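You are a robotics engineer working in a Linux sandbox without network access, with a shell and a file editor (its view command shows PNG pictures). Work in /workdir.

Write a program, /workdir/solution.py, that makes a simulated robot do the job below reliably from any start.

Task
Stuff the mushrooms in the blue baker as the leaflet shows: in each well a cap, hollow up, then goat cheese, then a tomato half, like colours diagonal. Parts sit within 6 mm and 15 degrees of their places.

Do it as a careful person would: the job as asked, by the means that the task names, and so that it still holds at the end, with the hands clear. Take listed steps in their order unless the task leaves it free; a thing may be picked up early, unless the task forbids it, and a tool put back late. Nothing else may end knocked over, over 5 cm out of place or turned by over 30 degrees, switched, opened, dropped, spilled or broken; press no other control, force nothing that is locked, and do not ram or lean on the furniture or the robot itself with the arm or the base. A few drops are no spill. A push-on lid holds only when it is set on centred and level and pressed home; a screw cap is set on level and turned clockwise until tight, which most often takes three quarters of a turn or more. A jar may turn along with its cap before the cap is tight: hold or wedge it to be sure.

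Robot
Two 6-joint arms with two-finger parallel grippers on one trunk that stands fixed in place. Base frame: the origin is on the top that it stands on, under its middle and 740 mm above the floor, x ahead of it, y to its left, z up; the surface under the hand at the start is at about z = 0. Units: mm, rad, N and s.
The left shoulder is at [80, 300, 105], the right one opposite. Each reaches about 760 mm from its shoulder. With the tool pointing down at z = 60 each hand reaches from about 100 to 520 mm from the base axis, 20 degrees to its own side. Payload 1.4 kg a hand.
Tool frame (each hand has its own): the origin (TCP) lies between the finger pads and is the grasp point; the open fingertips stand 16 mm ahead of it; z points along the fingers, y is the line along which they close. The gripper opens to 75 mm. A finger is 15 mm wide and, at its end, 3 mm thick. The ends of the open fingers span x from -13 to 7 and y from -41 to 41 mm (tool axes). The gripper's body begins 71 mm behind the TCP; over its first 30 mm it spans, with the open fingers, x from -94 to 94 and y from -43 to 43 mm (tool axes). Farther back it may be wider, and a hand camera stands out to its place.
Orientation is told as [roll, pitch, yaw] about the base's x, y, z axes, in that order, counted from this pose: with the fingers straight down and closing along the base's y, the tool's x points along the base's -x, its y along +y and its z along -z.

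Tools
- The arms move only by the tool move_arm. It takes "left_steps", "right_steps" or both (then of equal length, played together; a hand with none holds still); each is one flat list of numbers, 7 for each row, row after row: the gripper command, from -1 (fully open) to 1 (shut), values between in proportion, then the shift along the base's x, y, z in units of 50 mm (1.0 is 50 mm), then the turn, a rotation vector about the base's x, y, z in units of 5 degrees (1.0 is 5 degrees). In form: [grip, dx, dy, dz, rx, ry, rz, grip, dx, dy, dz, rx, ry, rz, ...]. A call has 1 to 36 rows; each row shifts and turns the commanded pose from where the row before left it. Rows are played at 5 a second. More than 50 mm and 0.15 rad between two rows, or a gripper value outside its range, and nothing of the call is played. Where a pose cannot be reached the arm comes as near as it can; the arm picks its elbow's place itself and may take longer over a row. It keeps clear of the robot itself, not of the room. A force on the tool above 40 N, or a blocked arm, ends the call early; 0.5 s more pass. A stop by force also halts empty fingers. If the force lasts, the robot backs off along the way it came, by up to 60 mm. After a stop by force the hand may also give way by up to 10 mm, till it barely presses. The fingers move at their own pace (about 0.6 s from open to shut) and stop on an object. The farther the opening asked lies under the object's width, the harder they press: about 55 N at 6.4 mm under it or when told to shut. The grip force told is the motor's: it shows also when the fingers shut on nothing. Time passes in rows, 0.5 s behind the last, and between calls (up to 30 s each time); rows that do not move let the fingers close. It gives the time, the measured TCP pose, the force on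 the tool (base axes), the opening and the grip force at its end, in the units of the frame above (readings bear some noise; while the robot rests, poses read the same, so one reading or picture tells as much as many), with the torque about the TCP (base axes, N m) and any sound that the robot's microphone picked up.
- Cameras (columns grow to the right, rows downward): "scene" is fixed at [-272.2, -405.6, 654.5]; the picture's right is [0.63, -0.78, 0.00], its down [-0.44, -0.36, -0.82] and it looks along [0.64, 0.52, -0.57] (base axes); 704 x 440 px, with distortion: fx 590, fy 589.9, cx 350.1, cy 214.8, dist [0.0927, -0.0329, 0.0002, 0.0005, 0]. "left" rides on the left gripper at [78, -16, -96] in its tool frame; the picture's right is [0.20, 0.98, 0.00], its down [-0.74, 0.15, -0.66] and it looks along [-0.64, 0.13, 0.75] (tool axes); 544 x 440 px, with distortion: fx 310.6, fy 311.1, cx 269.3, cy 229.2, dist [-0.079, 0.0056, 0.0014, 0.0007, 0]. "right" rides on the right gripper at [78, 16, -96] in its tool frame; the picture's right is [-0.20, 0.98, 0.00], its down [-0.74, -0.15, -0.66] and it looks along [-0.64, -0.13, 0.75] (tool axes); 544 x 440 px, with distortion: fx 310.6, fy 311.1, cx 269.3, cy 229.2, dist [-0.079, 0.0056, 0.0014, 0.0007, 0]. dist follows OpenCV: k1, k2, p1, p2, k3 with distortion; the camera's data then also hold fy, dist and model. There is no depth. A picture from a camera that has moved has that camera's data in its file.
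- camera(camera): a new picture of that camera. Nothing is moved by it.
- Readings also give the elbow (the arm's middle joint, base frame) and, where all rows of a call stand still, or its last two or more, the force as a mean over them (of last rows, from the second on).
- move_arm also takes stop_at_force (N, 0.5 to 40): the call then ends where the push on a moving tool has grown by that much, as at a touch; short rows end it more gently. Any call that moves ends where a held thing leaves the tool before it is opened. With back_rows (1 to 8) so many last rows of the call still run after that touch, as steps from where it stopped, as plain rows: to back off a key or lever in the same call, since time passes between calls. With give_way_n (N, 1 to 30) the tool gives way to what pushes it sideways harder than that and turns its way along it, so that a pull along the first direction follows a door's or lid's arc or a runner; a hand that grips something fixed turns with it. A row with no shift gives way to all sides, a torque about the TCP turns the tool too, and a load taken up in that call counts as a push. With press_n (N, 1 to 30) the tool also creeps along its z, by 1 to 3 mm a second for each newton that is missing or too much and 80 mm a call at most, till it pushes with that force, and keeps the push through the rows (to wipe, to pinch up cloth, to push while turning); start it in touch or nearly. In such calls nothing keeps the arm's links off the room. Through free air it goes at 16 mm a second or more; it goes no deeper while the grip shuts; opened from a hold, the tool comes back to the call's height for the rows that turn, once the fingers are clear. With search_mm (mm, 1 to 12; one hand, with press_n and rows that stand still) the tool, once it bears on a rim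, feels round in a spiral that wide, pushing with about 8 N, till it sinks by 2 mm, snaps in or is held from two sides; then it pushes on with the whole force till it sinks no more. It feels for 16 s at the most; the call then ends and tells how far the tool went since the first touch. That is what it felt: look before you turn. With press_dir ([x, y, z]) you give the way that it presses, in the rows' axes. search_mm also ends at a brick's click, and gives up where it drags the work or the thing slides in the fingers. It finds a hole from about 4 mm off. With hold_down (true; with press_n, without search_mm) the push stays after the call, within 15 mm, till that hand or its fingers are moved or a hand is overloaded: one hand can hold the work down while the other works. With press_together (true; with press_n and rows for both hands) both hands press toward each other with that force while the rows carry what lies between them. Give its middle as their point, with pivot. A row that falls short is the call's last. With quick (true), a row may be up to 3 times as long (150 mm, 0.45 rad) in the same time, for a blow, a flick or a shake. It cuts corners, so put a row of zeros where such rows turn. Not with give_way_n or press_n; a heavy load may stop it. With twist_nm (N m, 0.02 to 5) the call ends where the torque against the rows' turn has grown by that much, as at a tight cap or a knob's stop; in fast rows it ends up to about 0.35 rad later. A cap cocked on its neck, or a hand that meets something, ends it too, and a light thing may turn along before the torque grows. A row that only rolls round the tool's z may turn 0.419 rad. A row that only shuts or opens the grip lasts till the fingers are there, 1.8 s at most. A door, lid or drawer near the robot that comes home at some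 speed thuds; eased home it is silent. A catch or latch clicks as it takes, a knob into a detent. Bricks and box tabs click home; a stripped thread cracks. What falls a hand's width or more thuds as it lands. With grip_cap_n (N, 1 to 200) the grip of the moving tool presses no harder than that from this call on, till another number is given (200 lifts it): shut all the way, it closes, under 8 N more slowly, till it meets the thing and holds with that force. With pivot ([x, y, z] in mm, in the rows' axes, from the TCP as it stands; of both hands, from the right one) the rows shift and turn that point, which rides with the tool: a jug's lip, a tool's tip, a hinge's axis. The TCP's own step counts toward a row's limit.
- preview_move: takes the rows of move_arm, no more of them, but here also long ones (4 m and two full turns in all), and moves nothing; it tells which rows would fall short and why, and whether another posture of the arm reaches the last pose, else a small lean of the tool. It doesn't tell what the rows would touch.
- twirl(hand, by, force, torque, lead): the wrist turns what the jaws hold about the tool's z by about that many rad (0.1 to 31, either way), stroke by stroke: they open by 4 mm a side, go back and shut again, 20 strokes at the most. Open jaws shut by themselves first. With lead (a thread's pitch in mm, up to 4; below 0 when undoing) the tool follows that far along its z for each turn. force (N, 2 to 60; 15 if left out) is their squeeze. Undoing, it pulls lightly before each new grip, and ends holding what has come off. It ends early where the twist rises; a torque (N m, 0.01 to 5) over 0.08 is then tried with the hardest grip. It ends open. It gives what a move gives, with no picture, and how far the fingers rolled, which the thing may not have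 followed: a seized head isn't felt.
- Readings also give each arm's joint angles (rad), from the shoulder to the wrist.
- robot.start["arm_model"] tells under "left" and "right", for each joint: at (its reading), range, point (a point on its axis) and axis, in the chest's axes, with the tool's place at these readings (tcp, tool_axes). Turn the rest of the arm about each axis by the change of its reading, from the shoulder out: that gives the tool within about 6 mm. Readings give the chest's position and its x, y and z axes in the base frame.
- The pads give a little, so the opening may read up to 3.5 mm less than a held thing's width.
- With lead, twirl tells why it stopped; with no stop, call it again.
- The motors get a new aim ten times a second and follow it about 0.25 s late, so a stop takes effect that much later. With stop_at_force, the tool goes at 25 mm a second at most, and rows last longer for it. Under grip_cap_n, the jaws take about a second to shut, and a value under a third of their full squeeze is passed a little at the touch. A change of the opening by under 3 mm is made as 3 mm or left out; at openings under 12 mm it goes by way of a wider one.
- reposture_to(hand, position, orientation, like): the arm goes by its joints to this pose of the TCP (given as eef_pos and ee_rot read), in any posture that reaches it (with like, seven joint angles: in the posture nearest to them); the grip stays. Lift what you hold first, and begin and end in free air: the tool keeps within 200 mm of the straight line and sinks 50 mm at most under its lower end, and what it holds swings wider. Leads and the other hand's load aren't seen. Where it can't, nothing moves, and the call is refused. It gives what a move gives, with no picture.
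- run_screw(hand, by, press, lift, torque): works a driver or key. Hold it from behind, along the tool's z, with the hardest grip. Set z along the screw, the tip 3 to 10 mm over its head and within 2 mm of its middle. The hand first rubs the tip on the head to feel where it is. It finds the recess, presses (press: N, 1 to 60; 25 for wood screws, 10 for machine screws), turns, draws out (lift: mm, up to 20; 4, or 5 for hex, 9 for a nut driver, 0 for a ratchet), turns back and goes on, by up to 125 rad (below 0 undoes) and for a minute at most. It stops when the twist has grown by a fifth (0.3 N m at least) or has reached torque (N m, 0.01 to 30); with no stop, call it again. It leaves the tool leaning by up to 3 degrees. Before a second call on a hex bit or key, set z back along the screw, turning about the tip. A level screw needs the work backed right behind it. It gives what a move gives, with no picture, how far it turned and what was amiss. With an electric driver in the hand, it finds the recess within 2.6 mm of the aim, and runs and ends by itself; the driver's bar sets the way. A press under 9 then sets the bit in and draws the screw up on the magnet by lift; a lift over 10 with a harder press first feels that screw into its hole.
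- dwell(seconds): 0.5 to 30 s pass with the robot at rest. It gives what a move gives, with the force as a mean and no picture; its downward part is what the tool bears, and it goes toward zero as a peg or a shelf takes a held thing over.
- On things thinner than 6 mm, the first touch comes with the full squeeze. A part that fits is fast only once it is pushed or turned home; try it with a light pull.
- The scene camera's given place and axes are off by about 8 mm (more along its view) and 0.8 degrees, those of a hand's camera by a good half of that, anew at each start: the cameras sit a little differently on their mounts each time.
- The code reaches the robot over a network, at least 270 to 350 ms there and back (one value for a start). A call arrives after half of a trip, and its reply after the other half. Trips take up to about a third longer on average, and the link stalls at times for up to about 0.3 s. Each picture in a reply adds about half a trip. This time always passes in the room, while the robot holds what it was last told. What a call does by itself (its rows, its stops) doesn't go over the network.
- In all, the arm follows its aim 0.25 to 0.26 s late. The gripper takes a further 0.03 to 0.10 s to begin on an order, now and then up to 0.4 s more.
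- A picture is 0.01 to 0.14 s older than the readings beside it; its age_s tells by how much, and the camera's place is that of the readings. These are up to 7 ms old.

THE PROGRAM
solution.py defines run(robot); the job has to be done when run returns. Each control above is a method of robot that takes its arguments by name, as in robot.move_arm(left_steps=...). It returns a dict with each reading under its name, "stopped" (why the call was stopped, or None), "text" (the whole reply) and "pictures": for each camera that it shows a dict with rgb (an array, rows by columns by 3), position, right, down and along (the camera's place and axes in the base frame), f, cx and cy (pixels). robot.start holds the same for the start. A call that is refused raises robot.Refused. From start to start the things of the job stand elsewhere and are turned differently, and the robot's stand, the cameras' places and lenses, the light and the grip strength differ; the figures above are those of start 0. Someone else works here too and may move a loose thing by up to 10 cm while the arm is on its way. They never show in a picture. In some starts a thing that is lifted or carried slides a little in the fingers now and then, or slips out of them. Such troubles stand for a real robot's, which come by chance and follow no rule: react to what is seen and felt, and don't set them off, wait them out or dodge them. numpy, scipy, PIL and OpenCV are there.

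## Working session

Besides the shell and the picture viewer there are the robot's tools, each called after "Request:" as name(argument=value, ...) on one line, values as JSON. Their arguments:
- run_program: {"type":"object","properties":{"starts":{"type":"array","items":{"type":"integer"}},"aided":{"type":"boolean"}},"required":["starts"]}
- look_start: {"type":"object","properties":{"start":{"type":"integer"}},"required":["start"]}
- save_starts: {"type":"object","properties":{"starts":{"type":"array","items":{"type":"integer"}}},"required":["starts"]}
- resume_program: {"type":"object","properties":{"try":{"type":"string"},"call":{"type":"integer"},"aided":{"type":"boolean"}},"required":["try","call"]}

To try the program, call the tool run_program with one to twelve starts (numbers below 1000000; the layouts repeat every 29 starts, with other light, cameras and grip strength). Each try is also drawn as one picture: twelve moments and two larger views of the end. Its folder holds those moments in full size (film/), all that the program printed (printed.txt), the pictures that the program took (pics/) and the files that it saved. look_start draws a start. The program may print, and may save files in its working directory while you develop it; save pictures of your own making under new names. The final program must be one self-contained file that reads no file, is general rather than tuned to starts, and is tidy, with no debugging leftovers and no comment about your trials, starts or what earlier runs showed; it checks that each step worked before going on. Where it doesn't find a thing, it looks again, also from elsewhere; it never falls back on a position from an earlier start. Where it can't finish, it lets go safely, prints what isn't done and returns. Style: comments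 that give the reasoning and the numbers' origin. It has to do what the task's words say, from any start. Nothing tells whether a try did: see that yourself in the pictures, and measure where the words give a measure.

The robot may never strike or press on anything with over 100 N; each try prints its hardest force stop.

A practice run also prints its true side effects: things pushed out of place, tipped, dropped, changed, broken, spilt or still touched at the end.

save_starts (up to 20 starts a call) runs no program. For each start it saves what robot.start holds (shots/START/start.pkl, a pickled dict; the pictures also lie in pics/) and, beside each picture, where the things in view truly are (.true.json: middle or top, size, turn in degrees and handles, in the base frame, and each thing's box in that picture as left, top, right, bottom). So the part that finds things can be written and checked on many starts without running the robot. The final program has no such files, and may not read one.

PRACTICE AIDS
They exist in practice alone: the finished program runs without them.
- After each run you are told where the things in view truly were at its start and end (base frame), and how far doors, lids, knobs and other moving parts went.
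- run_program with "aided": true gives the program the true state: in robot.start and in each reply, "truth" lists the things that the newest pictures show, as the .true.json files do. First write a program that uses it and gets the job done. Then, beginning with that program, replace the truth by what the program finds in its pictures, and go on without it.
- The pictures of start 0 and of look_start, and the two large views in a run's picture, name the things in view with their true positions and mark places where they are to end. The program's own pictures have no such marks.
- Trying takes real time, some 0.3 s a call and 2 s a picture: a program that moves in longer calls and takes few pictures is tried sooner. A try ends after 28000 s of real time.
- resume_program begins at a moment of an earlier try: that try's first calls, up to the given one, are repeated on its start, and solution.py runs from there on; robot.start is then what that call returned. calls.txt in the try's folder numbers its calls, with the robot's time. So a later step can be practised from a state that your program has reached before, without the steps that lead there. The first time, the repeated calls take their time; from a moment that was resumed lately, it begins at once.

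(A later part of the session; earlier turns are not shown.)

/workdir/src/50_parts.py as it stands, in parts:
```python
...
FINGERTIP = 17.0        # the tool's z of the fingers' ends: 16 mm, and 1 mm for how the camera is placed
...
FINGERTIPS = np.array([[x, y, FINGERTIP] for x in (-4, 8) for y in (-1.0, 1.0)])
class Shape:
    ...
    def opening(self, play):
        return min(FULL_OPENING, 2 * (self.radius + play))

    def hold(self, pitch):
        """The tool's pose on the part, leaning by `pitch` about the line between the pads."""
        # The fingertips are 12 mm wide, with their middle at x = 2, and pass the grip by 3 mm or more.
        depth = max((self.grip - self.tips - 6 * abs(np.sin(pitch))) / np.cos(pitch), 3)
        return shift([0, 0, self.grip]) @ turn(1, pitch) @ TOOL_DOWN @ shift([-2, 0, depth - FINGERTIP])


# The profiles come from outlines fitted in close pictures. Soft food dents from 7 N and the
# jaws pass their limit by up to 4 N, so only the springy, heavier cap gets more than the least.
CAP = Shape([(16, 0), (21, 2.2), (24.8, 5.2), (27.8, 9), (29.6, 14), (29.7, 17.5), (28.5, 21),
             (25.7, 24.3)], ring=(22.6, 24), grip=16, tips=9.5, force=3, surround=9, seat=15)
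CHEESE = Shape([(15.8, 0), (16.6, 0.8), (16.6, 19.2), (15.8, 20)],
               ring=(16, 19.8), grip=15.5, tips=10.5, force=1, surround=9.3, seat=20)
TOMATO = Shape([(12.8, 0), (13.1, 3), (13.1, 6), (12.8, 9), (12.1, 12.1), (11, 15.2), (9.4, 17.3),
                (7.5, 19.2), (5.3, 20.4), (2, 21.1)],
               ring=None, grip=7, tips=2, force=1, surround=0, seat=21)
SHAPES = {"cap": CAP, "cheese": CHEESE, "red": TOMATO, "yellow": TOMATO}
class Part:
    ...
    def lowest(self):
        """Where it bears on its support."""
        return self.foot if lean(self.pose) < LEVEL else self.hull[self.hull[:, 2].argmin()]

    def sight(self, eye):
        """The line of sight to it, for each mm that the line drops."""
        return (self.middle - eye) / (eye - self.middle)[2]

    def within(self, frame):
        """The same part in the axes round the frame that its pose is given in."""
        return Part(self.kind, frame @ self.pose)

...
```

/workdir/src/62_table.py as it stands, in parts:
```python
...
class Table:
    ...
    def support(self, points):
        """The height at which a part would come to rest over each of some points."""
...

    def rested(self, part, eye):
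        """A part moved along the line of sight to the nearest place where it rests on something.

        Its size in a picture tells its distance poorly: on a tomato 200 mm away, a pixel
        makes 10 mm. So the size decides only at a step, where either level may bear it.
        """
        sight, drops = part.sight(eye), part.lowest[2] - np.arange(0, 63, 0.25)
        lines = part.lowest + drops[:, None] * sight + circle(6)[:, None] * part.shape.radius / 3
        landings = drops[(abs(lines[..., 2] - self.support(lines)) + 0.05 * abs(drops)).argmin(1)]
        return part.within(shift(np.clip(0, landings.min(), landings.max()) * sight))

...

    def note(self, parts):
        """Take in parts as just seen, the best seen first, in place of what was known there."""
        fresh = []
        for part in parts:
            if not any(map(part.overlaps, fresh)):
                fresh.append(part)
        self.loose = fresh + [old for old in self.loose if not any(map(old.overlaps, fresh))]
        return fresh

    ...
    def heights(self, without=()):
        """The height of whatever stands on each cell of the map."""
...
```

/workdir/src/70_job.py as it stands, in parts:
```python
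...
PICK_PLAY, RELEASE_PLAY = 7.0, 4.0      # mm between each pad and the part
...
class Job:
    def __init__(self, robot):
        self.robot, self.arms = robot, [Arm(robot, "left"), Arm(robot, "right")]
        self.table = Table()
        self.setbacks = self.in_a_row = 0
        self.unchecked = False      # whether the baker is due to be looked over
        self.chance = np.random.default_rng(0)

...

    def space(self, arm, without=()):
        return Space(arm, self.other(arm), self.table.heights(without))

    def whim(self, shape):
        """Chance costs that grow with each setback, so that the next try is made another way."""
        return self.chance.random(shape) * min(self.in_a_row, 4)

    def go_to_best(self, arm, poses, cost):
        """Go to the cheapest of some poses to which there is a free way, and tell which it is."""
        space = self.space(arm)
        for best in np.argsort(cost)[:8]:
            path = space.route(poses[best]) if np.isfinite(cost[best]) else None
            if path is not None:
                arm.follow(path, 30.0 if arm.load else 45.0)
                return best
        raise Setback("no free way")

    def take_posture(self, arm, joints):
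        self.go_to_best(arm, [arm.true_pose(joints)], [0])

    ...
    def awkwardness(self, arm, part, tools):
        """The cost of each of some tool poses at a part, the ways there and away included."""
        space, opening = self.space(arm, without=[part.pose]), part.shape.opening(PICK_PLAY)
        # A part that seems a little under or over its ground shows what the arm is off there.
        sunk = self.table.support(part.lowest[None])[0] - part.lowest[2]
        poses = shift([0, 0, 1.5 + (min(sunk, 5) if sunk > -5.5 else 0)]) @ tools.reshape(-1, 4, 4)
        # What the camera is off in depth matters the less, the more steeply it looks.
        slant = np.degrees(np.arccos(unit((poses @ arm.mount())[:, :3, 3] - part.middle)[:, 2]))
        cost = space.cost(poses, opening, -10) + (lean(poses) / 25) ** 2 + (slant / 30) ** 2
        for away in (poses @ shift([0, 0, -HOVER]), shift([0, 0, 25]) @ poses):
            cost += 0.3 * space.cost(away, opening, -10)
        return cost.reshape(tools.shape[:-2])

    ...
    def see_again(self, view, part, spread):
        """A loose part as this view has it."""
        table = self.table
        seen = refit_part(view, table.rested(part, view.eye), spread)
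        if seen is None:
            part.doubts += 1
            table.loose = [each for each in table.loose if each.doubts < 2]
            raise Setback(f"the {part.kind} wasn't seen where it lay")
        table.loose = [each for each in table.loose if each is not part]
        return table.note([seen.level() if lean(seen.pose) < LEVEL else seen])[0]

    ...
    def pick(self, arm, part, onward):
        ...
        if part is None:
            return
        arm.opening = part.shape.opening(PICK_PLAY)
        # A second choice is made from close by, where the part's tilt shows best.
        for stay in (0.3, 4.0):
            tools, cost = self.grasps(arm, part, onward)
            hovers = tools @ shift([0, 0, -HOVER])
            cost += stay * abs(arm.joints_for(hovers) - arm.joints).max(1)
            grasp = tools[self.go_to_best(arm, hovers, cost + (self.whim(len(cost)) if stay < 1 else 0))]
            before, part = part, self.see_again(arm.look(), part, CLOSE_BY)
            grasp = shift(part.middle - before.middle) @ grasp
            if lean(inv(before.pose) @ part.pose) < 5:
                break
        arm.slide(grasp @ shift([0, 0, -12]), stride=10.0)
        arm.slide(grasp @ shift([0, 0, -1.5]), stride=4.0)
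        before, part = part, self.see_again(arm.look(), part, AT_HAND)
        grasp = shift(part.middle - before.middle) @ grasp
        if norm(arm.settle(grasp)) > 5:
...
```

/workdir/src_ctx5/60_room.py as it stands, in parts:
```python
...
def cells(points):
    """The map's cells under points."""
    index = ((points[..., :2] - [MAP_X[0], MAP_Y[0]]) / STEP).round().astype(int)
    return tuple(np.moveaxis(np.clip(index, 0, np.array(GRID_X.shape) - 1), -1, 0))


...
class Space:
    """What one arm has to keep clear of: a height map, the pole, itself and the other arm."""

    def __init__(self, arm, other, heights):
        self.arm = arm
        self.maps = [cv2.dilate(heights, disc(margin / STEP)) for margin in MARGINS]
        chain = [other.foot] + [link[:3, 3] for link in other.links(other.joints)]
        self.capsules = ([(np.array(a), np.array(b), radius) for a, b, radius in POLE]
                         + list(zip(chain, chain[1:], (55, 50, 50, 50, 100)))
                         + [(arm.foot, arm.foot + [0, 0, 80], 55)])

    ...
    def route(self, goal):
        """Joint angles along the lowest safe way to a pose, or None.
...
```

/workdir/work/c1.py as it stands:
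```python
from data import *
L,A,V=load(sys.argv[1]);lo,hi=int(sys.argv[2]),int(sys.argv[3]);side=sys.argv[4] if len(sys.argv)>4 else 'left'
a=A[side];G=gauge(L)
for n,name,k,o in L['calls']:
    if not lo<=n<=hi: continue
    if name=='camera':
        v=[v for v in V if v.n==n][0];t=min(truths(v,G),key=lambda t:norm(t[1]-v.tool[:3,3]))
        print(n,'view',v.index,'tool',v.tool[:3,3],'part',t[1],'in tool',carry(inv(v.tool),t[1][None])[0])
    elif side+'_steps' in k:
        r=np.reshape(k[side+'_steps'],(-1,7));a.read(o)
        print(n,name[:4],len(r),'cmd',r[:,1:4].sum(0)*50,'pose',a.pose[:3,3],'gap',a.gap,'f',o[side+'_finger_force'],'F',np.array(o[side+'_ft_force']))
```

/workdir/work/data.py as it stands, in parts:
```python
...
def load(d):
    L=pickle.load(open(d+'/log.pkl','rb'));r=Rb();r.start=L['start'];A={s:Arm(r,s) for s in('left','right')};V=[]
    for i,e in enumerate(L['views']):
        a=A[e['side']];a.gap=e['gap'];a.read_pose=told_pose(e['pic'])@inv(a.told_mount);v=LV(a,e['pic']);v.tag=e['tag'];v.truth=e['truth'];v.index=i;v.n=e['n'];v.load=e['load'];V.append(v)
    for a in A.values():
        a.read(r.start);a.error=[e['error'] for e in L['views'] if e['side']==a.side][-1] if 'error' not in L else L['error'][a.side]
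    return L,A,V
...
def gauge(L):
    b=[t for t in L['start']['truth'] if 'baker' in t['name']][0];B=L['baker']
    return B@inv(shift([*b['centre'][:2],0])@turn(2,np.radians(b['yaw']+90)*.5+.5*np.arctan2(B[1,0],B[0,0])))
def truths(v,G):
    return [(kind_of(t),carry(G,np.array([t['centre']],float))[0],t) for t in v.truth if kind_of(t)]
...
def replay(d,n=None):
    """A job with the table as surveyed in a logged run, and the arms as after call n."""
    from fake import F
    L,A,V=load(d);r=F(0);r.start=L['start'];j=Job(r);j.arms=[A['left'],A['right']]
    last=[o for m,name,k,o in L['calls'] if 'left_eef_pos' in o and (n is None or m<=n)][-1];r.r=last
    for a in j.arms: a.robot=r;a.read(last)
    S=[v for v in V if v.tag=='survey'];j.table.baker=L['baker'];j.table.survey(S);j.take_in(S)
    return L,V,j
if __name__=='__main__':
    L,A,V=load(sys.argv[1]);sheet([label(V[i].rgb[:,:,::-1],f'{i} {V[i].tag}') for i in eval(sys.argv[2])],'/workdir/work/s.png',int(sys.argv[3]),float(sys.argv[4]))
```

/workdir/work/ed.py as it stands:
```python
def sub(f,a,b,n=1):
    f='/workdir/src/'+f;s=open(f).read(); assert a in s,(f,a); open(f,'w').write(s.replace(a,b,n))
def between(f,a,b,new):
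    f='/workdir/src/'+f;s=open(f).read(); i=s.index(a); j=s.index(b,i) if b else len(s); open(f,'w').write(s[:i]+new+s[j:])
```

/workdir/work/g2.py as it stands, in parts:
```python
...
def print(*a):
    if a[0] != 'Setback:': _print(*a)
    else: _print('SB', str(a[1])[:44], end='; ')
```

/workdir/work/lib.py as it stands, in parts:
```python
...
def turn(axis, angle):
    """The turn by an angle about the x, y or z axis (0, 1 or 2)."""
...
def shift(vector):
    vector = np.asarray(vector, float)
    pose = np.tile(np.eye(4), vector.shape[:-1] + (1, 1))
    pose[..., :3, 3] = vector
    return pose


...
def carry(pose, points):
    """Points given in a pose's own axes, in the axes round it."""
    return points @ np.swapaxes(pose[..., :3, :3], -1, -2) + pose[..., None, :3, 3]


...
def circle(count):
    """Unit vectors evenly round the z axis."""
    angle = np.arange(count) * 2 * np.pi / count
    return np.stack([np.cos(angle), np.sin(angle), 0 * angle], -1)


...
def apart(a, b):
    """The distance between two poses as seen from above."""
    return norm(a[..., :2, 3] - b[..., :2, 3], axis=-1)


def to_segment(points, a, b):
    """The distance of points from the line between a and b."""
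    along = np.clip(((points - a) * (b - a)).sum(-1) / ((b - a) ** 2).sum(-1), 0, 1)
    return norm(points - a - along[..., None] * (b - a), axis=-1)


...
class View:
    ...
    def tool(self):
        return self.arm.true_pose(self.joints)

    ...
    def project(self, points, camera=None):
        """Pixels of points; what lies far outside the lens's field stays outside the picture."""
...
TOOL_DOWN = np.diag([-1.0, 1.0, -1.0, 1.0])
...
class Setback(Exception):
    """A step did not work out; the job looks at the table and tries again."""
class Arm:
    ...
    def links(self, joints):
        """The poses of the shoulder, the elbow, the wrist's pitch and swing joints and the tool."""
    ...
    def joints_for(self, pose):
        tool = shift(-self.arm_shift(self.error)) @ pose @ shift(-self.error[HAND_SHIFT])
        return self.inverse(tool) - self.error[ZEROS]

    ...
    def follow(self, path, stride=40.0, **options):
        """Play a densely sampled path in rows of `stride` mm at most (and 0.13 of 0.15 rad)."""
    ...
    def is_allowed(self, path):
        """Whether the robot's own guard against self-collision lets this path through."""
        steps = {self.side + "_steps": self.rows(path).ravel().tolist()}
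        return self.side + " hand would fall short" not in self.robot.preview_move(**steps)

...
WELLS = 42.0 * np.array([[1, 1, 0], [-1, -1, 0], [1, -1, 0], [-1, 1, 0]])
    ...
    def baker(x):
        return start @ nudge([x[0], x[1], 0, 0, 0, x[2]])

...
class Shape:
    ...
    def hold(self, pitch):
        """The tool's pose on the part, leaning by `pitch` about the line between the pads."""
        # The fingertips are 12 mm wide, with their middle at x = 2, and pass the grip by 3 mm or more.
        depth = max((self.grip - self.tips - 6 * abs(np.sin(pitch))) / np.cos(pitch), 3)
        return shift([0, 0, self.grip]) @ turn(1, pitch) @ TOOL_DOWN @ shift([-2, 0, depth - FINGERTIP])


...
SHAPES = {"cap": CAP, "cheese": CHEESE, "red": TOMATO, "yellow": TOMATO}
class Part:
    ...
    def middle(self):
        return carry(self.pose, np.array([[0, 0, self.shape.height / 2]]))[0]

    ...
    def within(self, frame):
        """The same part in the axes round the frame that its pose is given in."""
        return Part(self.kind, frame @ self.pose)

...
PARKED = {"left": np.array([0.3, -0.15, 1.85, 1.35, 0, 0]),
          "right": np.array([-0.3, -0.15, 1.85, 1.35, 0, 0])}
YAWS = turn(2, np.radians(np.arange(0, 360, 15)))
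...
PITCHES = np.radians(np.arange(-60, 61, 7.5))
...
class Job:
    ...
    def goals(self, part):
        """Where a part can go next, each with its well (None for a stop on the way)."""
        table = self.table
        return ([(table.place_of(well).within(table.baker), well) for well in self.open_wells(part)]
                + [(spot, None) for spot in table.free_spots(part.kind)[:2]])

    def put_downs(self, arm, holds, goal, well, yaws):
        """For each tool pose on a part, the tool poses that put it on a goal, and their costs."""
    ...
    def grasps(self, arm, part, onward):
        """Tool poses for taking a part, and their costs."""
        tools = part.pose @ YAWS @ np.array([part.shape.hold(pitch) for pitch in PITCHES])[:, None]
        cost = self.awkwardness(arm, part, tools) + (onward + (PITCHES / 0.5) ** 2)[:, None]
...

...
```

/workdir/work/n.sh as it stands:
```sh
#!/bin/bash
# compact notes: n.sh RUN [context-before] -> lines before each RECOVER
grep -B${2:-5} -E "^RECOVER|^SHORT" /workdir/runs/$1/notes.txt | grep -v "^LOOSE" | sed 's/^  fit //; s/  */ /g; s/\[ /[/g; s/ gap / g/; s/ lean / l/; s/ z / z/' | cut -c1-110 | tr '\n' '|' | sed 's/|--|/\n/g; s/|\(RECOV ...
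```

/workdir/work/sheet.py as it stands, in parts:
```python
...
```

Request:
run_program(starts=[54,43,56,50], aided=true)

```text
start 54: the program ran to its end; ended at 1240 s after 836 calls; force stops 0; side effects: none; picture: runs/020_start54/film.png
truly, at the start (base frame, mm): blue mushroom baker middle [330.0, 180.0, 8.0], turned -90.0 degrees; mushroom cap middle [309.0, 530.0, 12.0], turned 69.0 degrees; goat cheese round middle [282.0, -103.0, 10.0], turned -140.0 degrees; red tomato half middle [457.0, 35.0, 18.0], turned 8.0 degrees; mushroom cap middle [410.0, 284.0, 22.0], turned 135.0 degrees; goat cheese round middle [80.0, 47.0, 10.0], turned -90.0 degrees; yellow tomato half middle [350.0, -113.0, 11.0], turned -103.0 degrees; mushroom cap middle [299.0, 303.0, 24.0], turned 6.0 degrees; goat cheese round middle [372.0, 13.0, 17.0], turned 48.0 degrees; yellow tomato half middle [457.0, -148.0, 11.0], turned 70.0 degrees; mushroom cap middle [165.0, 167.0, 12.0], turned -156.0 degrees; goat cheese round middle [161.0, 306.0, 10.0], turned -124.0 degrees; red tomato half middle [153.0, -65.0, 11.0], turned -109.0 degrees; yellow probe lead middle [377.0, -289.0, 2.0]; red-tied lamb shank middle [393.0, -387.0, 32.0], turned 0.0 degrees; small maple board middle [344.0, 386.0, 6.0], turned -90.0 degrees
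truly, at the end (base frame, mm): blue mushroom baker middle [330.0, 180.0, 8.0], turned -90.0 degrees; mushroom cap middle [289.0, 136.0, 18.0], turned -21.0 degrees; goat cheese round middle [373.0, 221.0, 31.0], turned -95.0 degrees; red tomato half middle [372.0, 223.0, 52.0], turned 23.0 degrees; mushroom cap middle [371.0, 138.0, 18.0], turned 104.0 degrees; goat cheese round middle [289.0, 137.0, 31.0], turned -46.0 degrees; yellow tomato half middle [372.0, 139.0, 52.0], turned -73.0 degrees; mushroom cap middle [290.0, 221.0, 18.0], turned -9.0 degrees; goat cheese round middle [371.0, 138.0, 31.0], turned 63.0 degrees; yellow tomato half middle [328.0, 20.0, 18.0], turned 139.0 degrees; mushroom cap middle [372.0, 223.0, 18.0], turned -22.0 degrees; goat cheese round middle [289.0, 222.0, 31.0], turned -110.0 degrees; red tomato half middle [288.0, 138.0, 52.0], turned -93.0 degrees; yellow probe middle [247.0, -310.0, 6.0], turned 90.0 degrees; small maple board middle [344.0, 386.0, 6.0], turned -90.0 degrees; red-tied lamb shank middle [393.0, -387.0, 32.0], turned 0.0 degrees
SB the cap wasn't seen where it lay; SB the cap wasn't seen where it lay; Not done. Layers in the four wells: [3, 3, 3, 2]
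cpu 52 views 202

start 43: the program ran to its end; ended at 829 s after 539 calls; force stops 0; side effects: none; picture: runs/020_start43/film.png
truly, at the start (base frame, mm): blue mushroom baker middle [278.0, 218.0, 8.0], turned -88.0 degrees; mushroom cap middle [303.0, 584.0, 18.0], turned -10.0 degrees; goat cheese round middle [468.0, 103.0, 17.0], turned -159.0 degrees; red tomato half middle [364.0, 60.0, 18.0], turned -144.0 degrees; mushroom cap middle [443.0, 578.0, 18.0], turned 9.0 degrees; goat cheese round middle [283.0, -34.0, 17.0], turned -166.0 degrees; yellow tomato half middle [298.0, 65.0, 18.0], turned -63.0 degrees; mushroom cap middle [208.0, 503.0, 19.0], turned 175.0 degrees; goat cheese round middle [430.0, 304.0, 10.0], turned -92.0 degrees; yellow tomato half middle [373.0, -96.0, 11.0], turned -22.0 degrees; mushroom cap middle [354.0, 386.0, 18.0], turned -14.0 degrees; goat cheese round middle [63.0, 156.0, 10.0], turned -138.0 degrees; red tomato half middle [112.0, -57.0, 11.0], turned 146.0 degrees; red-tied lamb shank middle [393.0, -337.0, 32.0], turned 0.0 degrees; yellow probe lead middle [377.0, -239.0, 2.0]; yellow-tied lamb shank middle [393.0, -405.0, 32.0], turned 0.0 degrees
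truly, at the end (base frame, mm): blue mushroom baker middle [278.0, 218.0, 8.0], turned -88.0 degrees; mushroom cap middle [321.0, 176.0, 18.0], turned -145.0 degrees; goat cheese round middle [318.0, 260.0, 31.0], turned -156.0 degrees; red tomato half middle [318.0, 260.0, 52.0], turned -113.0 degrees; mushroom cap middle [238.0, 175.0, 18.0], turned -122.0 degrees; goat cheese round middle [234.0, 259.0, 31.0], turned -119.0 degrees; yellow tomato half middle [322.0, 178.0, 52.0], turned -15.0 degrees; mushroom cap middle [235.0, 258.0, 18.0], turned 36.0 degrees; goat cheese round middle [322.0, 178.0, 31.0], turned -120.0 degrees; yellow tomato half middle [235.0, 258.0, 52.0], turned -138.0 degrees; mushroom cap middle [318.0, 261.0, 18.0], turned 1.0 degrees; goat cheese round middle [237.0, 174.0, 31.0], turned -120.0 degrees; red tomato half middle [238.0, 174.0, 52.0], turned -154.0 degrees; oven thermometer middle [232.0, -440.0, 16.0], turned -90.0 degrees; red-tied lamb shank middle [393.0, -337.0, 32.0], turned 0.0 degrees; yellow-tied lamb shank middle [393.0, -405.0, 32.0], turned 0.0 degrees
SB the cap sits askew; SB the fingers don't get round the cheese; SB the yellow wasn't seen where it lay; SB the yellow wasn't seen where it lay; All four mushrooms are stuffed.
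cpu 41 views 144

start 56: the program ran to its end; ended at 1062 s after 690 calls; force stops 0; side effects: none; picture: runs/020_start56/film.png
truly, at the start (base frame, mm): blue mushroom baker middle [362.0, 167.0, 8.0], turned -91.0 degrees; mushroom cap middle [394.0, 286.0, 18.0], turned 115.0 degrees; goat cheese round middle [227.0, -79.0, 17.0], turned 40.0 degrees; red tomato half middle [342.0, -128.0, 11.0], turned -180.0 degrees; mushroom cap middle [277.0, 313.0, 24.0], turned -4.0 degrees; goat cheese round middle [268.0, -139.0, 10.0], turned 172.0 degrees; yellow tomato half middle [210.0, 201.0, 11.0], turned 84.0 degrees; mushroom cap middle [168.0, 296.0, 12.0], turned 97.0 degrees; goat cheese round middle [560.0, -78.0, 10.0], turned 170.0 degrees; yellow tomato half middle [316.0, 33.0, 18.0], turned -114.0 degrees; goat cheese round middle [400.0, 27.0, 17.0], turned 103.0 degrees; red tomato half middle [448.0, -162.0, 11.0], turned 178.0 degrees; yellow probe lead middle [377.0, -289.0, 2.0]; red-tied lamb shank middle [393.0, -387.0, 32.0], turned 0.0 degrees; red probe lead middle [377.0, -209.0, 2.0]; small maple board middle [330.0, 388.0, 6.0], turned -90.0 degrees
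truly, at the end (base frame, mm): blue mushroom baker middle [362.0, 167.0, 8.0], turned -91.0 degrees; mushroom cap middle [322.0, 209.0, 18.0], turned 141.0 degrees; goat cheese round middle [318.0, 125.0, 31.0], turned 69.0 degrees; red tomato half middle [342.0, -128.0, 11.0], turned -180.0 degrees; mushroom cap middle [319.0, 127.0, 18.0], turned -34.0 degrees; goat cheese round middle [304.0, -43.0, 17.0], turned -168.0 degrees; yellow tomato half middle [210.0, 201.0, 11.0], turned 84.0 degrees; mushroom cap middle [403.0, 122.0, 18.0], turned 111.0 degrees; goat cheese round middle [321.0, 208.0, 31.0], turned -178.0 degrees; yellow tomato half middle [316.0, 33.0, 18.0], turned -114.0 degrees; mushroom cap middle [404.0, 207.0, 18.0], turned -104.0 degrees; goat cheese round middle [403.0, 122.0, 31.0], turned 103.0 degrees; red tomato half middle [448.0, -162.0, 11.0], turned 178.0 degrees; yellow probe middle [247.0, -310.0, 6.0], turned 90.0 degrees; small maple board middle [330.0, 388.0, 6.0], turned -90.0 degrees; red-tied lamb shank middle [393.0, -387.0, 32.0], turned 0.0 degrees
SB the cheese isn't in the fingers; Not done. Layers in the four wells: [1, 2, 2, 2]
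cpu 42 views 163

start 50: the program ran to its end; ended at 1013 s after 692 calls; force stops 0; side effects: none; picture: runs/020_start50/film.png
truly, at the start (base frame, mm): blue mushroom baker middle [325.0, 176.0, 8.0], turned -89.0 degrees; mushroom cap middle [220.0, 268.0, 15.0], turned 165.0 degrees; goat cheese round middle [112.0, -130.0, 10.0], turned 159.0 degrees; red tomato half middle [459.0, -40.0, 18.0], turned 161.0 degrees; mushroom cap middle [442.0, 357.0, 18.0], turned 23.0 degrees; goat cheese round middle [578.0, -42.0, 10.0], turned -48.0 degrees; yellow tomato half middle [109.0, -2.0, 11.0], turned -102.0 degrees; mushroom cap middle [181.0, 489.0, 12.0], turned -75.0 degrees; goat cheese round middle [327.0, -82.0, 17.0], turned 27.0 degrees; yellow tomato half middle [373.0, -154.0, 11.0], turned 74.0 degrees; mushroom cap middle [200.0, 70.0, 16.0], turned 117.0 degrees; goat cheese round middle [489.0, -154.0, 10.0], turned 43.0 degrees; red tomato half middle [406.0, -73.0, 18.0], turned -110.0 degrees; yellow probe lead middle [377.0, -289.0, 2.0]; red-tied lamb shank middle [393.0, -387.0, 32.0], turned 0.0 degrees; red probe lead middle [377.0, -209.0, 2.0]
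truly, at the end (base frame, mm): blue mushroom baker middle [326.0, 176.0, 8.0], turned -90.0 degrees; mushroom cap middle [283.0, 218.0, 18.0], turned 178.0 degrees; goat cheese round middle [112.0, -130.0, 10.0], turned 159.0 degrees; red tomato half middle [459.0, -40.0, 18.0], turned 161.0 degrees; mushroom cap middle [365.0, 219.0, 18.0], turned -17.0 degrees; goat cheese round middle [265.0, 9.0, 17.0], turned -165.0 degrees; yellow tomato half middle [109.0, -2.0, 11.0], turned -102.0 degrees; mushroom cap middle [284.0, 134.0, 18.0], turned 167.0 degrees; goat cheese round middle [368.0, 134.0, 31.0], turned 58.0 degrees; yellow tomato half middle [373.0, -154.0, 11.0], turned 74.0 degrees; mushroom cap middle [368.0, 133.0, 18.0], turned 135.0 degrees; goat cheese round middle [285.0, 135.0, 31.0], turned 104.0 degrees; red tomato half middle [406.0, -73.0, 18.0], turned -110.0 degrees; yellow probe middle [247.0, -310.0, 6.0], turned 90.0 degrees; small maple board middle [306.0, 394.0, 6.0], turned -78.0 degrees; red-tied lamb shank middle [393.0, -387.0, 32.0], turned 0.0 degrees
SB the cheese wasn't seen where it lay; SB the cheese wasn't seen where it lay; Not done. Layers in the four wells: [1, 2, 2, 1]
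cpu 43 views 162
```

```bash
cd /workdir/work; for r in 54 56 50; do echo == $r; grep -E "^PICK|^RECOVER|^DELIVER" ../runs/020_start$r/notes.txt | grep -v DELIVER | tail -17 | sed 's/  */ /g; s/\[ /[/g' | cut -c6-60 | tr '\n' '|'; echo; done; ./n.sh 020_start43 4 | cut -c1-400;  ./n.sh 020_start56 4 | cut -c1-400
```

```text
== 54
334 left red [456.7 37. 18. ] lean 2|366 left yellow [350.3 -112.6 11.5] lean 0|398 left red [149.8 -63.8 12.8] lean 1|432 right yellow [457.3 -147. 12. ] lean 3|459 right yellow [327.5 20. 17.6] lean 0|484 right yellow [327.5 20. 17.6] lean 0|509 right yellow [257.5 20. 17.6] lean 0|540 right yellow [257.5 20. 17.6] lean 0|569 right yellow [257.5 20. 17.6] lean 0|601 right yellow [327.5 20. 17.6] lean 0|632 right yellow [257.5 20. 17.6] lean 0|660 right yellow [327.5 20. 17.6] lean 0|689 right yellow [257.5 20. 17.6] lean 0|715 right yellow [257.5 20. 17.6] lean 0|739 right yellow [327.5 20. 17.6] lean 0|771 right yellow [327.5 20. 17.6] lean 0|805 right yellow [257.5 20. 17.6] lean 0|
== 56
233 right cheese [558. -74.4 6.2] lean 4|ER 245 the cheese isn't in the fingers|251 right cheese [557.7 -82.3 10. ] lean 0|298 right cheese [269.7 -138.7 11.4] lean 3|327 right cheese [302.5 -45. 17. ] lean 0|358 right cheese [247.5 0. 17. ] lean 0|383 right cheese [302.5 -45. 17. ] lean 0|414 right cheese [302.5 -45. 17. ] lean 0|443 right cheese [302.5 -45. 17. ] lean 0|470 right cheese [302.5 -45. 17. ] lean 0|499 right cheese [247.5 0. 17. ] lean 0|526 right cheese [247.5 0. 17. ] lean 0|551 right cheese [247.5 0. 17. ] lean 0|579 right cheese [247.5 0. 17. ] lean 0|609 right cheese [302.5 -45. 17. ] lean 0|636 right cheese [302.5 -45. 17. ] lean 0|662 right cheese [247.5 0. 17. ] lean 0|
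== 50
241 left cheese [106.1 -129.7 8.7] lean 3|ER 248 the cheese wasn't seen where it lay|251 right cheese [489.2 -159.6 11.5] lean 3|286 right cheese [573.7 -44.1 5.1] lean 2|317 right cheese [262.5 10. 17. ] lean 0|342 right cheese [332.5 15. 17. ] lean 0|371 right cheese [332.5 15. 17. ] lean 0|402 right cheese [332.5 15. 17. ] lean 0|430 right cheese [332.5 15. 17. ] lean 0|458 right cheese [332.5 15. 17. ] lean 0|489 right cheese [262.5 10. 17. ] lean 0|527 right cheese [262.5 10. 17. ] lean 0|551 right cheese [262.5 10. 17. ] lean 0|581 right cheese [262.5 10. 17. ] lean 0|605 right cheese [262.5 10. 17. ] lean 0|635 right cheese [332.5 15. 17. ] lean 0|660 right cheese [262.5 10. 17. ] lean 0|
v55 cap [-0.4 0.4 0.4] l6 z10.1 g54.7|v56 cap [-6.9 -3.3 0.1] l6 z5.5 g74.9|ACCEPT 205 False well 1 |v56 cap [-0. 0. -0.3] l9 z5.5 g74.9|RECOVER 205 the cap sits askew
ACCEPT 307 True well 0 [-0.2 -0.6 21. ]
PICK 307 left cheese [60.4 152.4 10. ] l2|v84 cheese [0.6 0.4 0.3] l4 z0.2 g74.6|v85 cheese [0.6 -0.6 1.3] l5 z0.0 g55.7|SHORT 312 4: the arm would meet the robot's body; short by 9.0 mm and 0.0 rad)|right_eef_pos: [260.7, -359.8, 150.2]|right_ee_rot: [-0.014, -0.099, -0.298]|right_ft_force: [-0.4, 0.0, 0.8]|right_torque: [0.0, -|SHORT 313 4: the arm would meet the robot's body; short by 4.0 mm an
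right_ee_rot: [-0.014, -0.099, -0.298]|right_ft_force: [0.4, 0.1, 0.4]|right_torque: [-0.01, |v86 cheese [-0.2 -0.5 1.2] l1 z0.9 g46.8|SHORT 315 1: the arm would meet the robot's body; short by 3.0 mm and 0.0 rad)|right_eef_pos: [260.7, -359.8, 150.2]|right_ee_rot: [-0.014, -0.099, -0.298]|right_ft_force: [0.0, -0.5, 0.5]|right_torque: [0.03, |SHORT 316 1: the arm would meet the robot's body; shor
ACCEPT 324 True well 3 [0.2 -0.8 6. ]
PICK 324 left cheese [62.7 155.7 11.2] l0|v88 cheese [0.6 0.3 0.1] l3 z0.5 g74.6|v89 cheese [1.5 -1.2 1. ] l1 z0.6 g50.6|SHORT 330 3: the arm would meet the robot's body; short by 4.0 mm and 0.0 rad)
ACCEPT 488 True well 1 [0.8 -1.2 41. ]|PICK 488 left yellow [372.8 -97.5 12.5] l1|v129 yellow [-0. 0.1 0.3] l2 z0.3 g74.6|v130 yellow None g52.8|RECOVER 492 the yellow wasn't seen where it lay
SHORT 493 nt 4 at its end (1 is at the shoulder); short by 14.0 mm and 0.0 rad)
v131 cheese [-0.1 0.4 -0.1] l1 z21.2 g74.6|ACCEPT 496 True well 3 [-0.1 0.4 21. ]|PICK 496 left yellow [374.5 -98.4 11.2] l0|v132 yellow None g74.6|RECOVER 498 the yellow wasn't seen where it lay

PICK 233 right cheese [558. -74.4 6.2] l4|v66 cheese [0.9 0. -2.2] l4 z-2.3 g75.1|v67 cheese [2.5 4.4 -2.1] l3 z-2.9 g46.9|v68 cheese [1.8 3.8 0.5] l4 z-0.5 g46.9|RECOVER 245 the cheese isn't in the fingers
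```

```bash
cd /workdir/work; export OMP_NUM_THREADS=1 OPENBLAS_NUM_THREADS=1
cat > r1.py <<'E'
from data import *
import lib
def state(d,n):
    """job with the table as it truly stood at call n"""
    L,V,j=replay('../runs/'+d,n);G=gauge(L);T=j.table
    known=[]
    for v in V:
        if v.n>n or not v.truth: continue
        now=truths(v,G)
        if not now: continue
        vis=lambda c:(lambda uv:20<uv[0]<520 and 20<uv[1]<230)(v.project(c[None])[0])
        known=[(k,c) for k,c in known if not vis(c) and not any(k==k2 and norm(c-c2)<8 for k2,c2,_ in now)]+[(k,c) for k,c,_ in now if not(v.load and norm(c-v.tool[:3,3])<30)]
    T.loose=[]
    for k,c in sorted(known,key=lambda e:e[1][2]):
        P=Part(k,shift(c-[0,0,SHAPES[k].height/2]));w=[w for w in range(4) if apart(P.pose,T.baker@shift(WELLS[w]))<7]
        if w: T.stacks[w[0]].append(P.within(inv(T.baker)))
        else: T.loose.append(P)
    return L,V,j
if __name__=='__main__':
    L,V,j=state(sys.argv[1],int(sys.argv[2]));T=j.table
    print([len(s) for s in T.stacks],[(p.kind,p.middle.round().tolist()) for p in T.loose])
    for a in j.arms: a.follow(np.linspace(a.joints,PARKED[a.side],10))
    p=min(T.loose,key=lambda p:norm(p.middle[:2]-eval(sys.argv[3])))
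    holds=np.array([p.shape.hold(x) for x in PITCHES])
    for a in j.arms:
        print(a.side,'grasp',j.grasps(a,p,0)[1].reshape(len(PITCHES),-1).min(1))
        for g,w in j.goals(p): print('   ',w,g.middle,j.put_downs(a,holds,g,w,YAWS[::2])[1].min(1))
E
python3 r1.py 020_start54 459 "[327,20]"; python3 r1.py 020_start50 317 "[262,10]";  python3 c1.py ../runs/020_start56 233 247 right | cut -c1-200
```

```text
[3, 3, 3, 2] [('red', [152.0, -64.0, 11.0]), ('yellow', [456.0, -147.0, 11.0]), ('cap', [306.0, 531.0, 12.0])]
left grasp [ inf  inf  inf 10.1  7.5  5.3  3.6  2.4  1.6  1.2  1.2  1.7  8.5  inf  inf  inf  inf]
    None [257.5  20.   17.6] [20.1 18.  15.9 14.2 12.8 11.7 10.9 10.3  9.6  9.1  8.9  9.1 10.2 10.5 11.6 14.5 15.6]
    None [327.5  20.   17.6] [20.1 18.  15.9 14.2 12.8 11.7 10.9 10.3  9.6  9.1  8.9  9.1  9.6 10.5 11.  14.5 15.1]
right grasp [inf inf inf 9.9 7.3 5.2 3.5 2.3 1.5 1.1 1.2 1.7 3.7 inf inf inf inf]
    None [257.5  20.   17.6] [19.9 17.7 15.7 14.  12.6 11.5 10.8 10.2  9.5  9.   8.9  9.1  9.6 10.5 11.1 14.5 15.2]
    None [327.5  20.   17.6] [19.9 17.7 15.7 14.  12.6 11.6 10.9 10.2  9.6  9.1  8.9  9.1  9.6 10.5 11.  14.5 15.1]
[1, 2, 2, 1] [('cheese', [576.0, -42.0, 10.0]), ('cheese', [110.0, -131.0, 10.0]), ('yellow', [106.0, -3.0, 11.0]), ('yellow', [371.0, -155.0, 11.0]), ('cap', [178.0, 488.0, 12.0]), ('cheese', [325.0, -83.0, 17.0]), ('cap', [439.0, 357.0, 18.0]), ('red', [457.0, -40.0, 18.0]), ('red', [404.0, -74.0, 18.0])]
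left grasp [ inf  inf 12.8  9.8  7.3  5.2  3.5  2.6  2.3  1.5  1.4  1.8  2.7  4.1  inf  inf  inf]
    0 [363.4 218.2  31. ] [ inf 19.  10.4  8.1  6.2  4.6  3.3  2.3  1.6  1.1  1.   1.1  1.6  4.8  inf  inf  inf]
    3 [279.4 216.5  31. ] [ inf 13.  10.4  8.1  6.2  4.6  3.3  2.3  1.6  1.1  1.   1.1  1.6  2.3  5.9  inf  inf]
    None [262.5  10.   17. ] [19.9 17.7 15.7 14.  12.6 11.6 10.8 10.2  9.6  9.1  9.   9.1  9.6 10.4 11.1 12.4 15.2]
    None [332.5  15.   17. ] [19.9 17.7 15.7 14.  12.6 11.6 10.9 10.3  9.6  9.1  9.   9.1  9.6 10.3 11.  11.9 15.1]
right grasp [ inf  inf 12.1  9.2  6.7  4.7  3.1  1.9  1.2  0.9  1.1  1.6  2.6  4.   inf  inf  inf]
    0 [363.4 218.2  31. ] [ inf 18.1 10.1  8.1  inf  inf  inf  inf  inf  inf  inf  inf  inf  inf  inf  inf  inf]
    3 [279.4 216.5  31. ] [ inf 12.5 10.2  8.8 13.1  inf  inf  inf  inf  inf  inf  inf  inf  inf  inf  inf  inf]
    None [262.5  10.   17. ] [19.2 17.  15.1 13.5 12.2 11.2 10.5  9.9  9.3  8.9  8.8  9.1  9.6 10.5 11.1 12.1 15.2]
    None [332.5  15.   17. ] [19.2 17.  15.1 13.5 12.2 11.2 10.7  9.9  9.3  8.9  8.8  9.  10.2 10.5 14.1 14.5  inf]
233 view 65 tool [318.8 182.2  99.5] part [321.4 209.4  18. ] in tool [-64.   -2.3  57.2]
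235 move 9 cmd [270.3 249.7 -52.6] pose [ 531.  -115.2   92.9] gap 75.1 f 0.0 F [-6.3 -1.9 -1.2]
236 view 66 tool [ 530.2 -114.9   92.8] part [560.1 -77.   10. ] in tool [-3.6  5.7 95.6]
237 move 19 cmd [ 16.9  -7.7 -33.4] pose [ 548.4 -121.3   62. ] gap 46.9 f 0.0 F [ 9.3 -0.1  0.9]
238 view 67 tool [ 548.2 -121.5   61.4] part [560.1 -77.   10. ] in tool [ 3.1 -0.1 68.9]
239 move 5 cmd [  6.8  29.  -28.1] pose [553.7 -92.7  35.8] gap 46.9 f 0.0 F [-3.5 -1.4  0.1]
240 move 4 cmd [  2.9   7.  -10. ] pose [555.4 -85.4  24.4] gap 46.9 f 0.1 F [-3.2 -0.9  0.2]
241 view 68 tool [555.4 -85.1  24.9] part [560.1 -77.   10. ] in tool [ 4.1 -2.5 16.9]
242 move 1 cmd [-0.7 -5.2  2.4] pose [554.5 -88.3  22.7] gap 46.9 f 0.1 F [2.2 0.2 1.2]
243 move 1 cmd [ 0.1 -2.   4.7] pose [554.5 -89.7  25.3] gap 46.9 f 0.0 F [2.5 0.6 1. ]
244 move 1 cmd [ 0.2 -0.6  2.1] pose [555.4 -90.7  27.5] gap 46.9 f 0.1 F [ 1.5 -0.7 -0.2]
245 move 10 cmd [0. 0. 0.] pose [555.1 -91.6  30.2] gap 0.0 f 10.4 F [-0.3  0.2 -0.3]
247 move 1 cmd [0. 0. 0.] pose [555.3 -92.1  30. ] gap 47.3 f 0.0 F [-1.3  0.2 -0.4]
```

```bash
cd /workdir/work; export OMP_NUM_THREADS=1 OPENBLAS_NUM_THREADS=1
python3 c1.py ../runs/020_start43 183 205 left | cut -c1-200; python3 a2.py ../runs/020_start43 "range(52,57)"; python3 data.py ../runs/020_start43 "[52,54,55,56]" 2 1
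```

```text
183 move 2 cmd [-1.4 16.3 -0.8] pose [440.1 590.7  37.4] gap 72.0 f 0.1 F [-2.9 -1.2  1.2]
184 move 1 cmd [ 2.3 -1.1 -0.8] pose [443.9 590.5  36.6] gap 72.0 f 0.0 F [-9.1 -3.5 -1.5]
185 move 1 cmd [-1.5 -0.9  0. ] pose [443.5 591.3  37.3] gap 72.0 f 0.0 F [6.2 2.1 2. ]
186 move 1 cmd [-1.1 -1.7 -0.6] pose [443.  591.3  36.7] gap 72.0 f 0.0 F [-1.  -1.6  0.9]
187 move 1 cmd [-0.6 -1.7  0. ] pose [441.9 588.5  36.6] gap 72.0 f 0.1 F [-6.  -2.1 -0.8]
188 move 1 cmd [0.5 1.1 0. ] pose [441.1 590.2  37.2] gap 72.0 f 0.1 F [5.7 2.5 0.7]
189 move 10 cmd [0. 0. 0.] pose [441.7 588.9  35.5] gap 54.7 f 3.8 F [0.9 0.6 0.5]
190 move 4 cmd [-0.1 -0.  15. ] pose [439.9 588.9  47. ] gap 54.7 f 3.0 F [-8.6 -4.1 -2. ]
191 move 5 cmd [ 10.6 -28.3  29.5] pose [451.  559.   76.6] gap 54.7 f 3.6 F [-8.9 -1.5 -2.6]
192 move 19 cmd [-224.4 -384.1   -5.2] pose [225.9 168.8  72.4] gap 54.7 f 3.8 F [ 1.6 -0.8  0. ]
193 view 53 tool [226.1 168.9  72.2] part [220.5 165.4  57. ] in tool [15.3  0.2  6.4]
194 move 3 cmd [  5.6   3.5 -17.7] pose [231.3 171.6  56.2] gap 54.7 f 4.0 F [-0.2 -0.3  0.9]
195 move 1 cmd [ 0.3  1.1 -3. ] pose [231.6 173.1  53.5] gap 54.7 f 3.5 F [ 0.8 -1.7  0.1]
196 view 54 tool [232.1 172.8  53. ] part [226.5 169.4  38. ] in tool [15.1  0.5  6.4]
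197 move 2 cmd [  0.1   0.7 -10.6] pose [231.7 174.3  43.3] gap 54.7 f 3.9 F [-0.8 -3.2 -0.3]
198 move 1 cmd [ 0.5 -0.8 -3. ] pose [232.  173.3  39.7] gap 54.7 f 2.9 F [0.3 0.5 1. ]
199 view 55 tool [232.6 173.4  39.4] part [226.5 169.4  24. ] in tool [15.8  0.3  6.1]
200 move 1 cmd [-0.3 -0.1 -0.9] pose [232.  173.4  39.7] gap 54.7 f 3.2 F [ 0.2 -0.2  0. ]
201 move 1 cmd [0. 0. 0.] pose [232.7 173.3  38.6] gap 67.7 f 0.0 F [-0.8 -1.6 -0.1]
202 move 4 cmd [-0.   0.1 15.1] pose [232.5 174.1  51.3] gap 67.7 f 0.0 F [ 1.  -0.3 -2.8]
203 move 4 cmd [-20.9 -11.6  25.7] pose [213.8 164.6  77.3] gap 67.7 f 0.1 F [ 0.4  1.  -0.4]
204 move 11 cmd [26.4 30.9 43.8] pose [237.6 199.8 117.7] gap 74.9 f 0.1 F [-2.  -1.6 -1.1]
205 view 56 tool [237.8 199.  117.5] part [227.5 170.4  20. ] in tool [  5.    1.4 102. ]
53 NO BAKER
54 deli cap held err [ 8.   3.2 -3.6] sight 8.7 lean 0/5 true [-8.6 -4.3 38. ] bak [2.6 3.1 1.7] 1.1 118 sl 77
55 deli cap held err [ 8.6  4.2 -3.2] sight 9.7 lean 6/5 true [-8.6 -4.3 24. ] bak [2.5 3.1 2.1] 1.1 90 sl 77
56 exam cap free err [ 0.6  0.1 -2.1] sight 2.0 lean 6/6 true [-7.6 -3.3 20. ] bak [-0.3  0.9  0.5] 0.7 209 sl 9
56 exam cap free err [ 0.6 -0.  -1.2] sight 1.1 lean 9/6 true [-7.6 -3.3 20. ] bak [-0.3  0.9  0.5] 0.7 209 sl 9
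```

View /workdir/work/s.png

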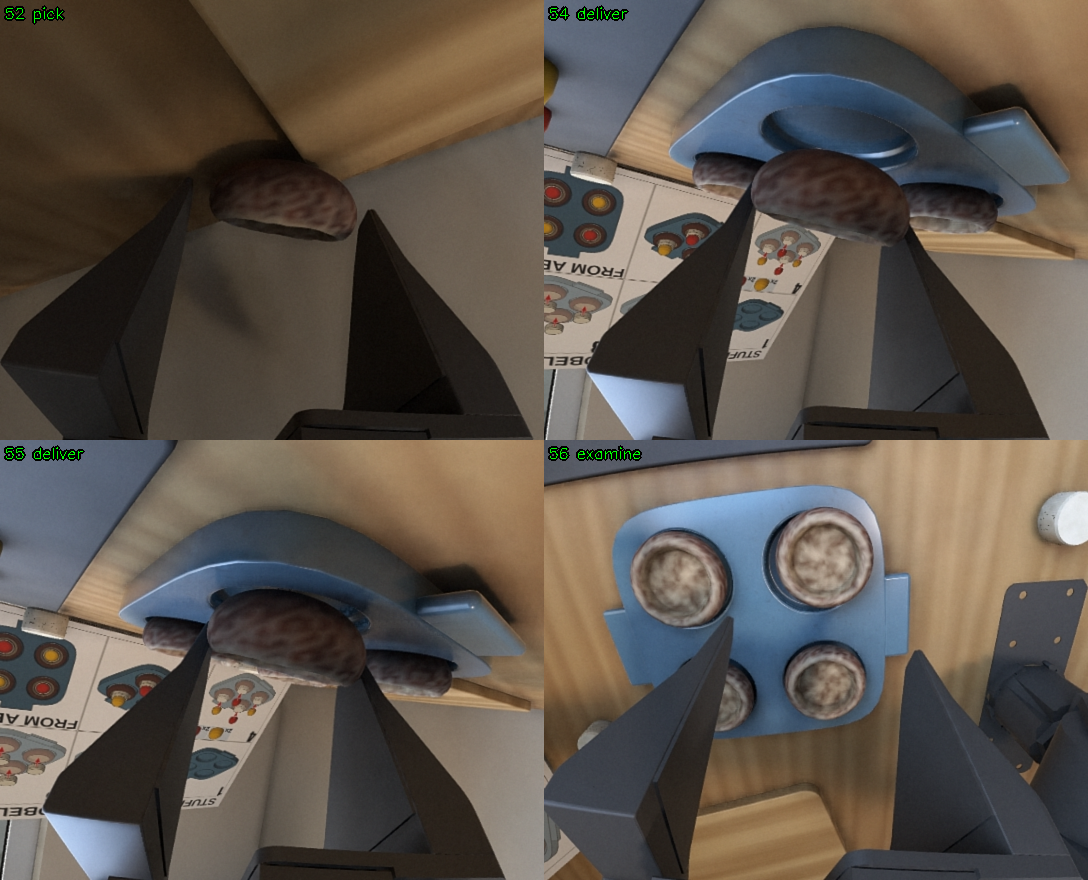

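```bash
cd /workdir/work; export OMP_NUM_THREADS=1 OPENBLAS_NUM_THREADS=1
python3 - <<'E'
from ed import *
between('62_table.py','    def rested','    def note','''    def rested(self, part, way=np.array([0, 0, -1.0])):
        """A part moved up or down, along a way that drops by 1, to the nearest place where it rests.

        Its size in a picture tells its distance poorly: on a tomato 200 mm away, a pixel
        makes 10 mm. So the size decides only at a step, where either level may bear it.
        """
        drops = part.lowest[2] - np.arange(0, 63, 0.25)
        lines = part.lowest + drops[:, None] * way + circle(6)[:, None] * part.shape.radius / 3
        landings = drops[(abs(lines[..., 2] - self.support(lines)) + 0.05 * abs(drops)).argmin(1)]
        return part.within(shift(np.clip(0, landings.min(), landings.max()) * way))

    def as_loose(self, part, eye):
        """Where something newly seen would lie; None for a placed part or a picture on the leaflet."""
        sight = (part.middle - eye) / (eye - part.middle)[2]
        # From above the stacks, the nearest support is the first that the line of sight meets.
        part = self.rested(part.within(shift(-50 * sight)), sight)
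        known = any(to_segment(each.middle, eye, 2 * part.middle - eye) < each.shape.radius
                    for each in self.placed if each.kind == part.kind)
        return None if known or self.furniture[cells(part.middle)] > 0 else part

''')
between('50_parts.py','    def sight(self','    def within','')
sub('70_job.py','table.rested(part, view.eye)','table.rested(part)')
between('50_parts.py','    def hold(self','# The profiles come','''    def hold(self, pitch):
        """The tool's pose on the part, leaning by `pitch` about the line between the pads.

        A fingertip spans x from -4 to 8. Its lower corner goes to the height for the tips,
        and the part's axis midway across the pad as that is at the height for the grip.
        """
        way, slope = (1 if pitch >= 0 else -1), abs(np.tan(pitch)) + 1e-9
        behind = (self.grip - self.tips) * slope
        ahead = min(behind / slope ** 2, 12 / np.cos(pitch) - behind)
        corner = shift([way * (ahead - behind) / 2, 0, self.tips])
        return corner @ turn(1, pitch) @ TOOL_DOWN @ shift([6 * way - 2, 0, -FINGERTIP])


''')
sub('50_parts.py','grip=15.5, tips=10.5','grip=16, tips=10')
sub('50_parts.py','grip=7, tips=2,','grip=8, tips=2.5,')
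sub('60_room.py','''    def __init__(self, arm, other, heights):''','''    def __init__(self, arm, other, other_joints, heights):''')
sub('60_room.py','other.links(other.joints)','other.links(other_joints)')
between('70_job.py','    def space(self','    def whim','''    def space(self, arm):
        other = self.other(arm)
        return Space(arm, other, other.joints, self.table.heights())

''')
sub('70_job.py','''        space, opening = self.space(arm, without=[part.pose]), part.shape.opening(PICK_PLAY)
''','''        other, opening = self.other(arm), part.shape.opening(PICK_PLAY)
        space = Space(arm, other, PARKED[other.side], self.table.heights(without=[part.pose]))
''')
between('70_job.py','    def go_to_best','    def take_posture','''    def go_to_best(self, arm, poses, cost, next_poses=None):
        """Go to the cheapest of some poses to which there is a free way, and tell which it is.

        Where each has a pose that is to follow, the robot has to allow that one too.
        """
        space = self.space(arm)
        for best in np.argsort(cost)[:min(25, np.isfinite(cost).sum())]:
            path = space.route(poses[best])
            if path is not None and (next_poses is None
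                                     or arm.is_allowed([*path[2::3], arm.joints_for(next_poses[best])])):
                arm.follow(path, 30.0 if arm.load else 45.0)
                return best
        raise Setback("no free way")

''')
sub('70_job.py','''            grasp = tools[self.go_to_best(arm, hovers, cost + (self.whim(len(cost)) if stay < 1 else 0))]
''','''            cost += self.whim(len(cost)) * (stay < 1)
            grasp = tools[self.go_to_best(arm, hovers, cost, tools)]
''')
E
python3 build.py devlog g2; python3 - <<'E'
from data import *
for S in(CAP,CHEESE,TOMATO):
    print([ (np.round(carry(inv(S.hold(np.radians(p))),np.array([[0,0,S.grip]]))[0,[0,2]],1).tolist(),round(carry(S.hold(np.radians(p)),FINGERTIPS)[:,2].min(),1)) for p in(-60,-30,-7,0,7,30,45,60)])
E
grep -h "SHORT" ../runs/020*/notes.txt | cut -c1-100 | sort | uniq -c | sort -rn | head -20; python3 - <<'E'
import pickle
L=pickle.load(open('../runs/020_start43/log.pkl','rb'))
print([o for n,name,k,o in L['calls'] if name=='preview_move'][:2], sum(name=='preview_move' for n,name,k,o in L['calls']))
E
grep -n "preview" ../runs/020_start43/calls.txt | head -3
```

```text
[([4.2, 10.5], np.float64(9.5)), ([2.0, 13.0], np.float64(9.5)), ([2.0, 11.2], np.float64(9.5)), ([2.0, 10.5], np.float64(9.5)), ([2.0, 11.2], np.float64(9.5)), ([2.0, 13.0], np.float64(9.5)), ([0.6, 12.4], np.float64(9.5)), ([-0.2, 10.5], np.float64(9.5))]
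[([4.5, 11.0], np.float64(10.0)), ([2.0, 13.5], np.float64(10.0)), ([2.0, 11.7], np.float64(10.0)), ([2.0, 11.0], np.float64(10.0)), ([2.0, 11.7], np.float64(10.0)), ([2.0, 13.5], np.float64(10.0)), ([0.2, 12.8], np.float64(10.0)), ([-0.5, 11.0], np.float64(10.0))]
[([4.8, 11.5], np.float64(2.5)), ([2.5, 13.8], np.float64(2.5)), ([2.0, 12.2], np.float64(2.5)), ([2.0, 11.5], np.float64(2.5)), ([2.0, 12.2], np.float64(2.5)), ([1.5, 13.8], np.float64(2.5)), ([-0.1, 13.1], np.float64(2.5)), ([-0.8, 11.5], np.float64(2.5))]
      1 SHORT 493 nt 4 at its end (1 is at the shoulder); short by 14.0 mm and 0.0 rad)
      1 SHORT 330 3: the arm would meet the robot's body; short by 4.0 mm and 0.0 rad)
      1 SHORT 320 1: the arm would meet the robot's body; short by 4.0 mm and 0.0 rad)
      1 SHORT 319 1: the arm would meet the robot's body; short by 3.0 mm and 0.0 rad)
      1 SHORT 318 1: the arm would meet the robot's body; short by 4.0 mm and 0.0 rad)
      1 SHORT 317 1: the arm would meet the robot's body; short by 4.0 mm and 0.0 rad)
      1 SHORT 316 1: the arm would meet the robot's body; short by 4.0 mm and 0.0 rad)
      1 SHORT 315 1: the arm would meet the robot's body; short by 3.0 mm and 0.0 rad)
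      1 SHORT 313 4: the arm would meet the robot's body; short by 4.0 mm and 0.0 rad)
      1 SHORT 312 4: the arm would meet the robot's body; short by 9.0 mm and 0.0 rad)
[{'stopped': None, 'every row is in reach': ''}, {'stopped': None, 'every row is in reach': ''}] 8
18:18 24.5 s preview_move
21:21 27.6 s preview_move
22:22 28.1 s preview_move
```

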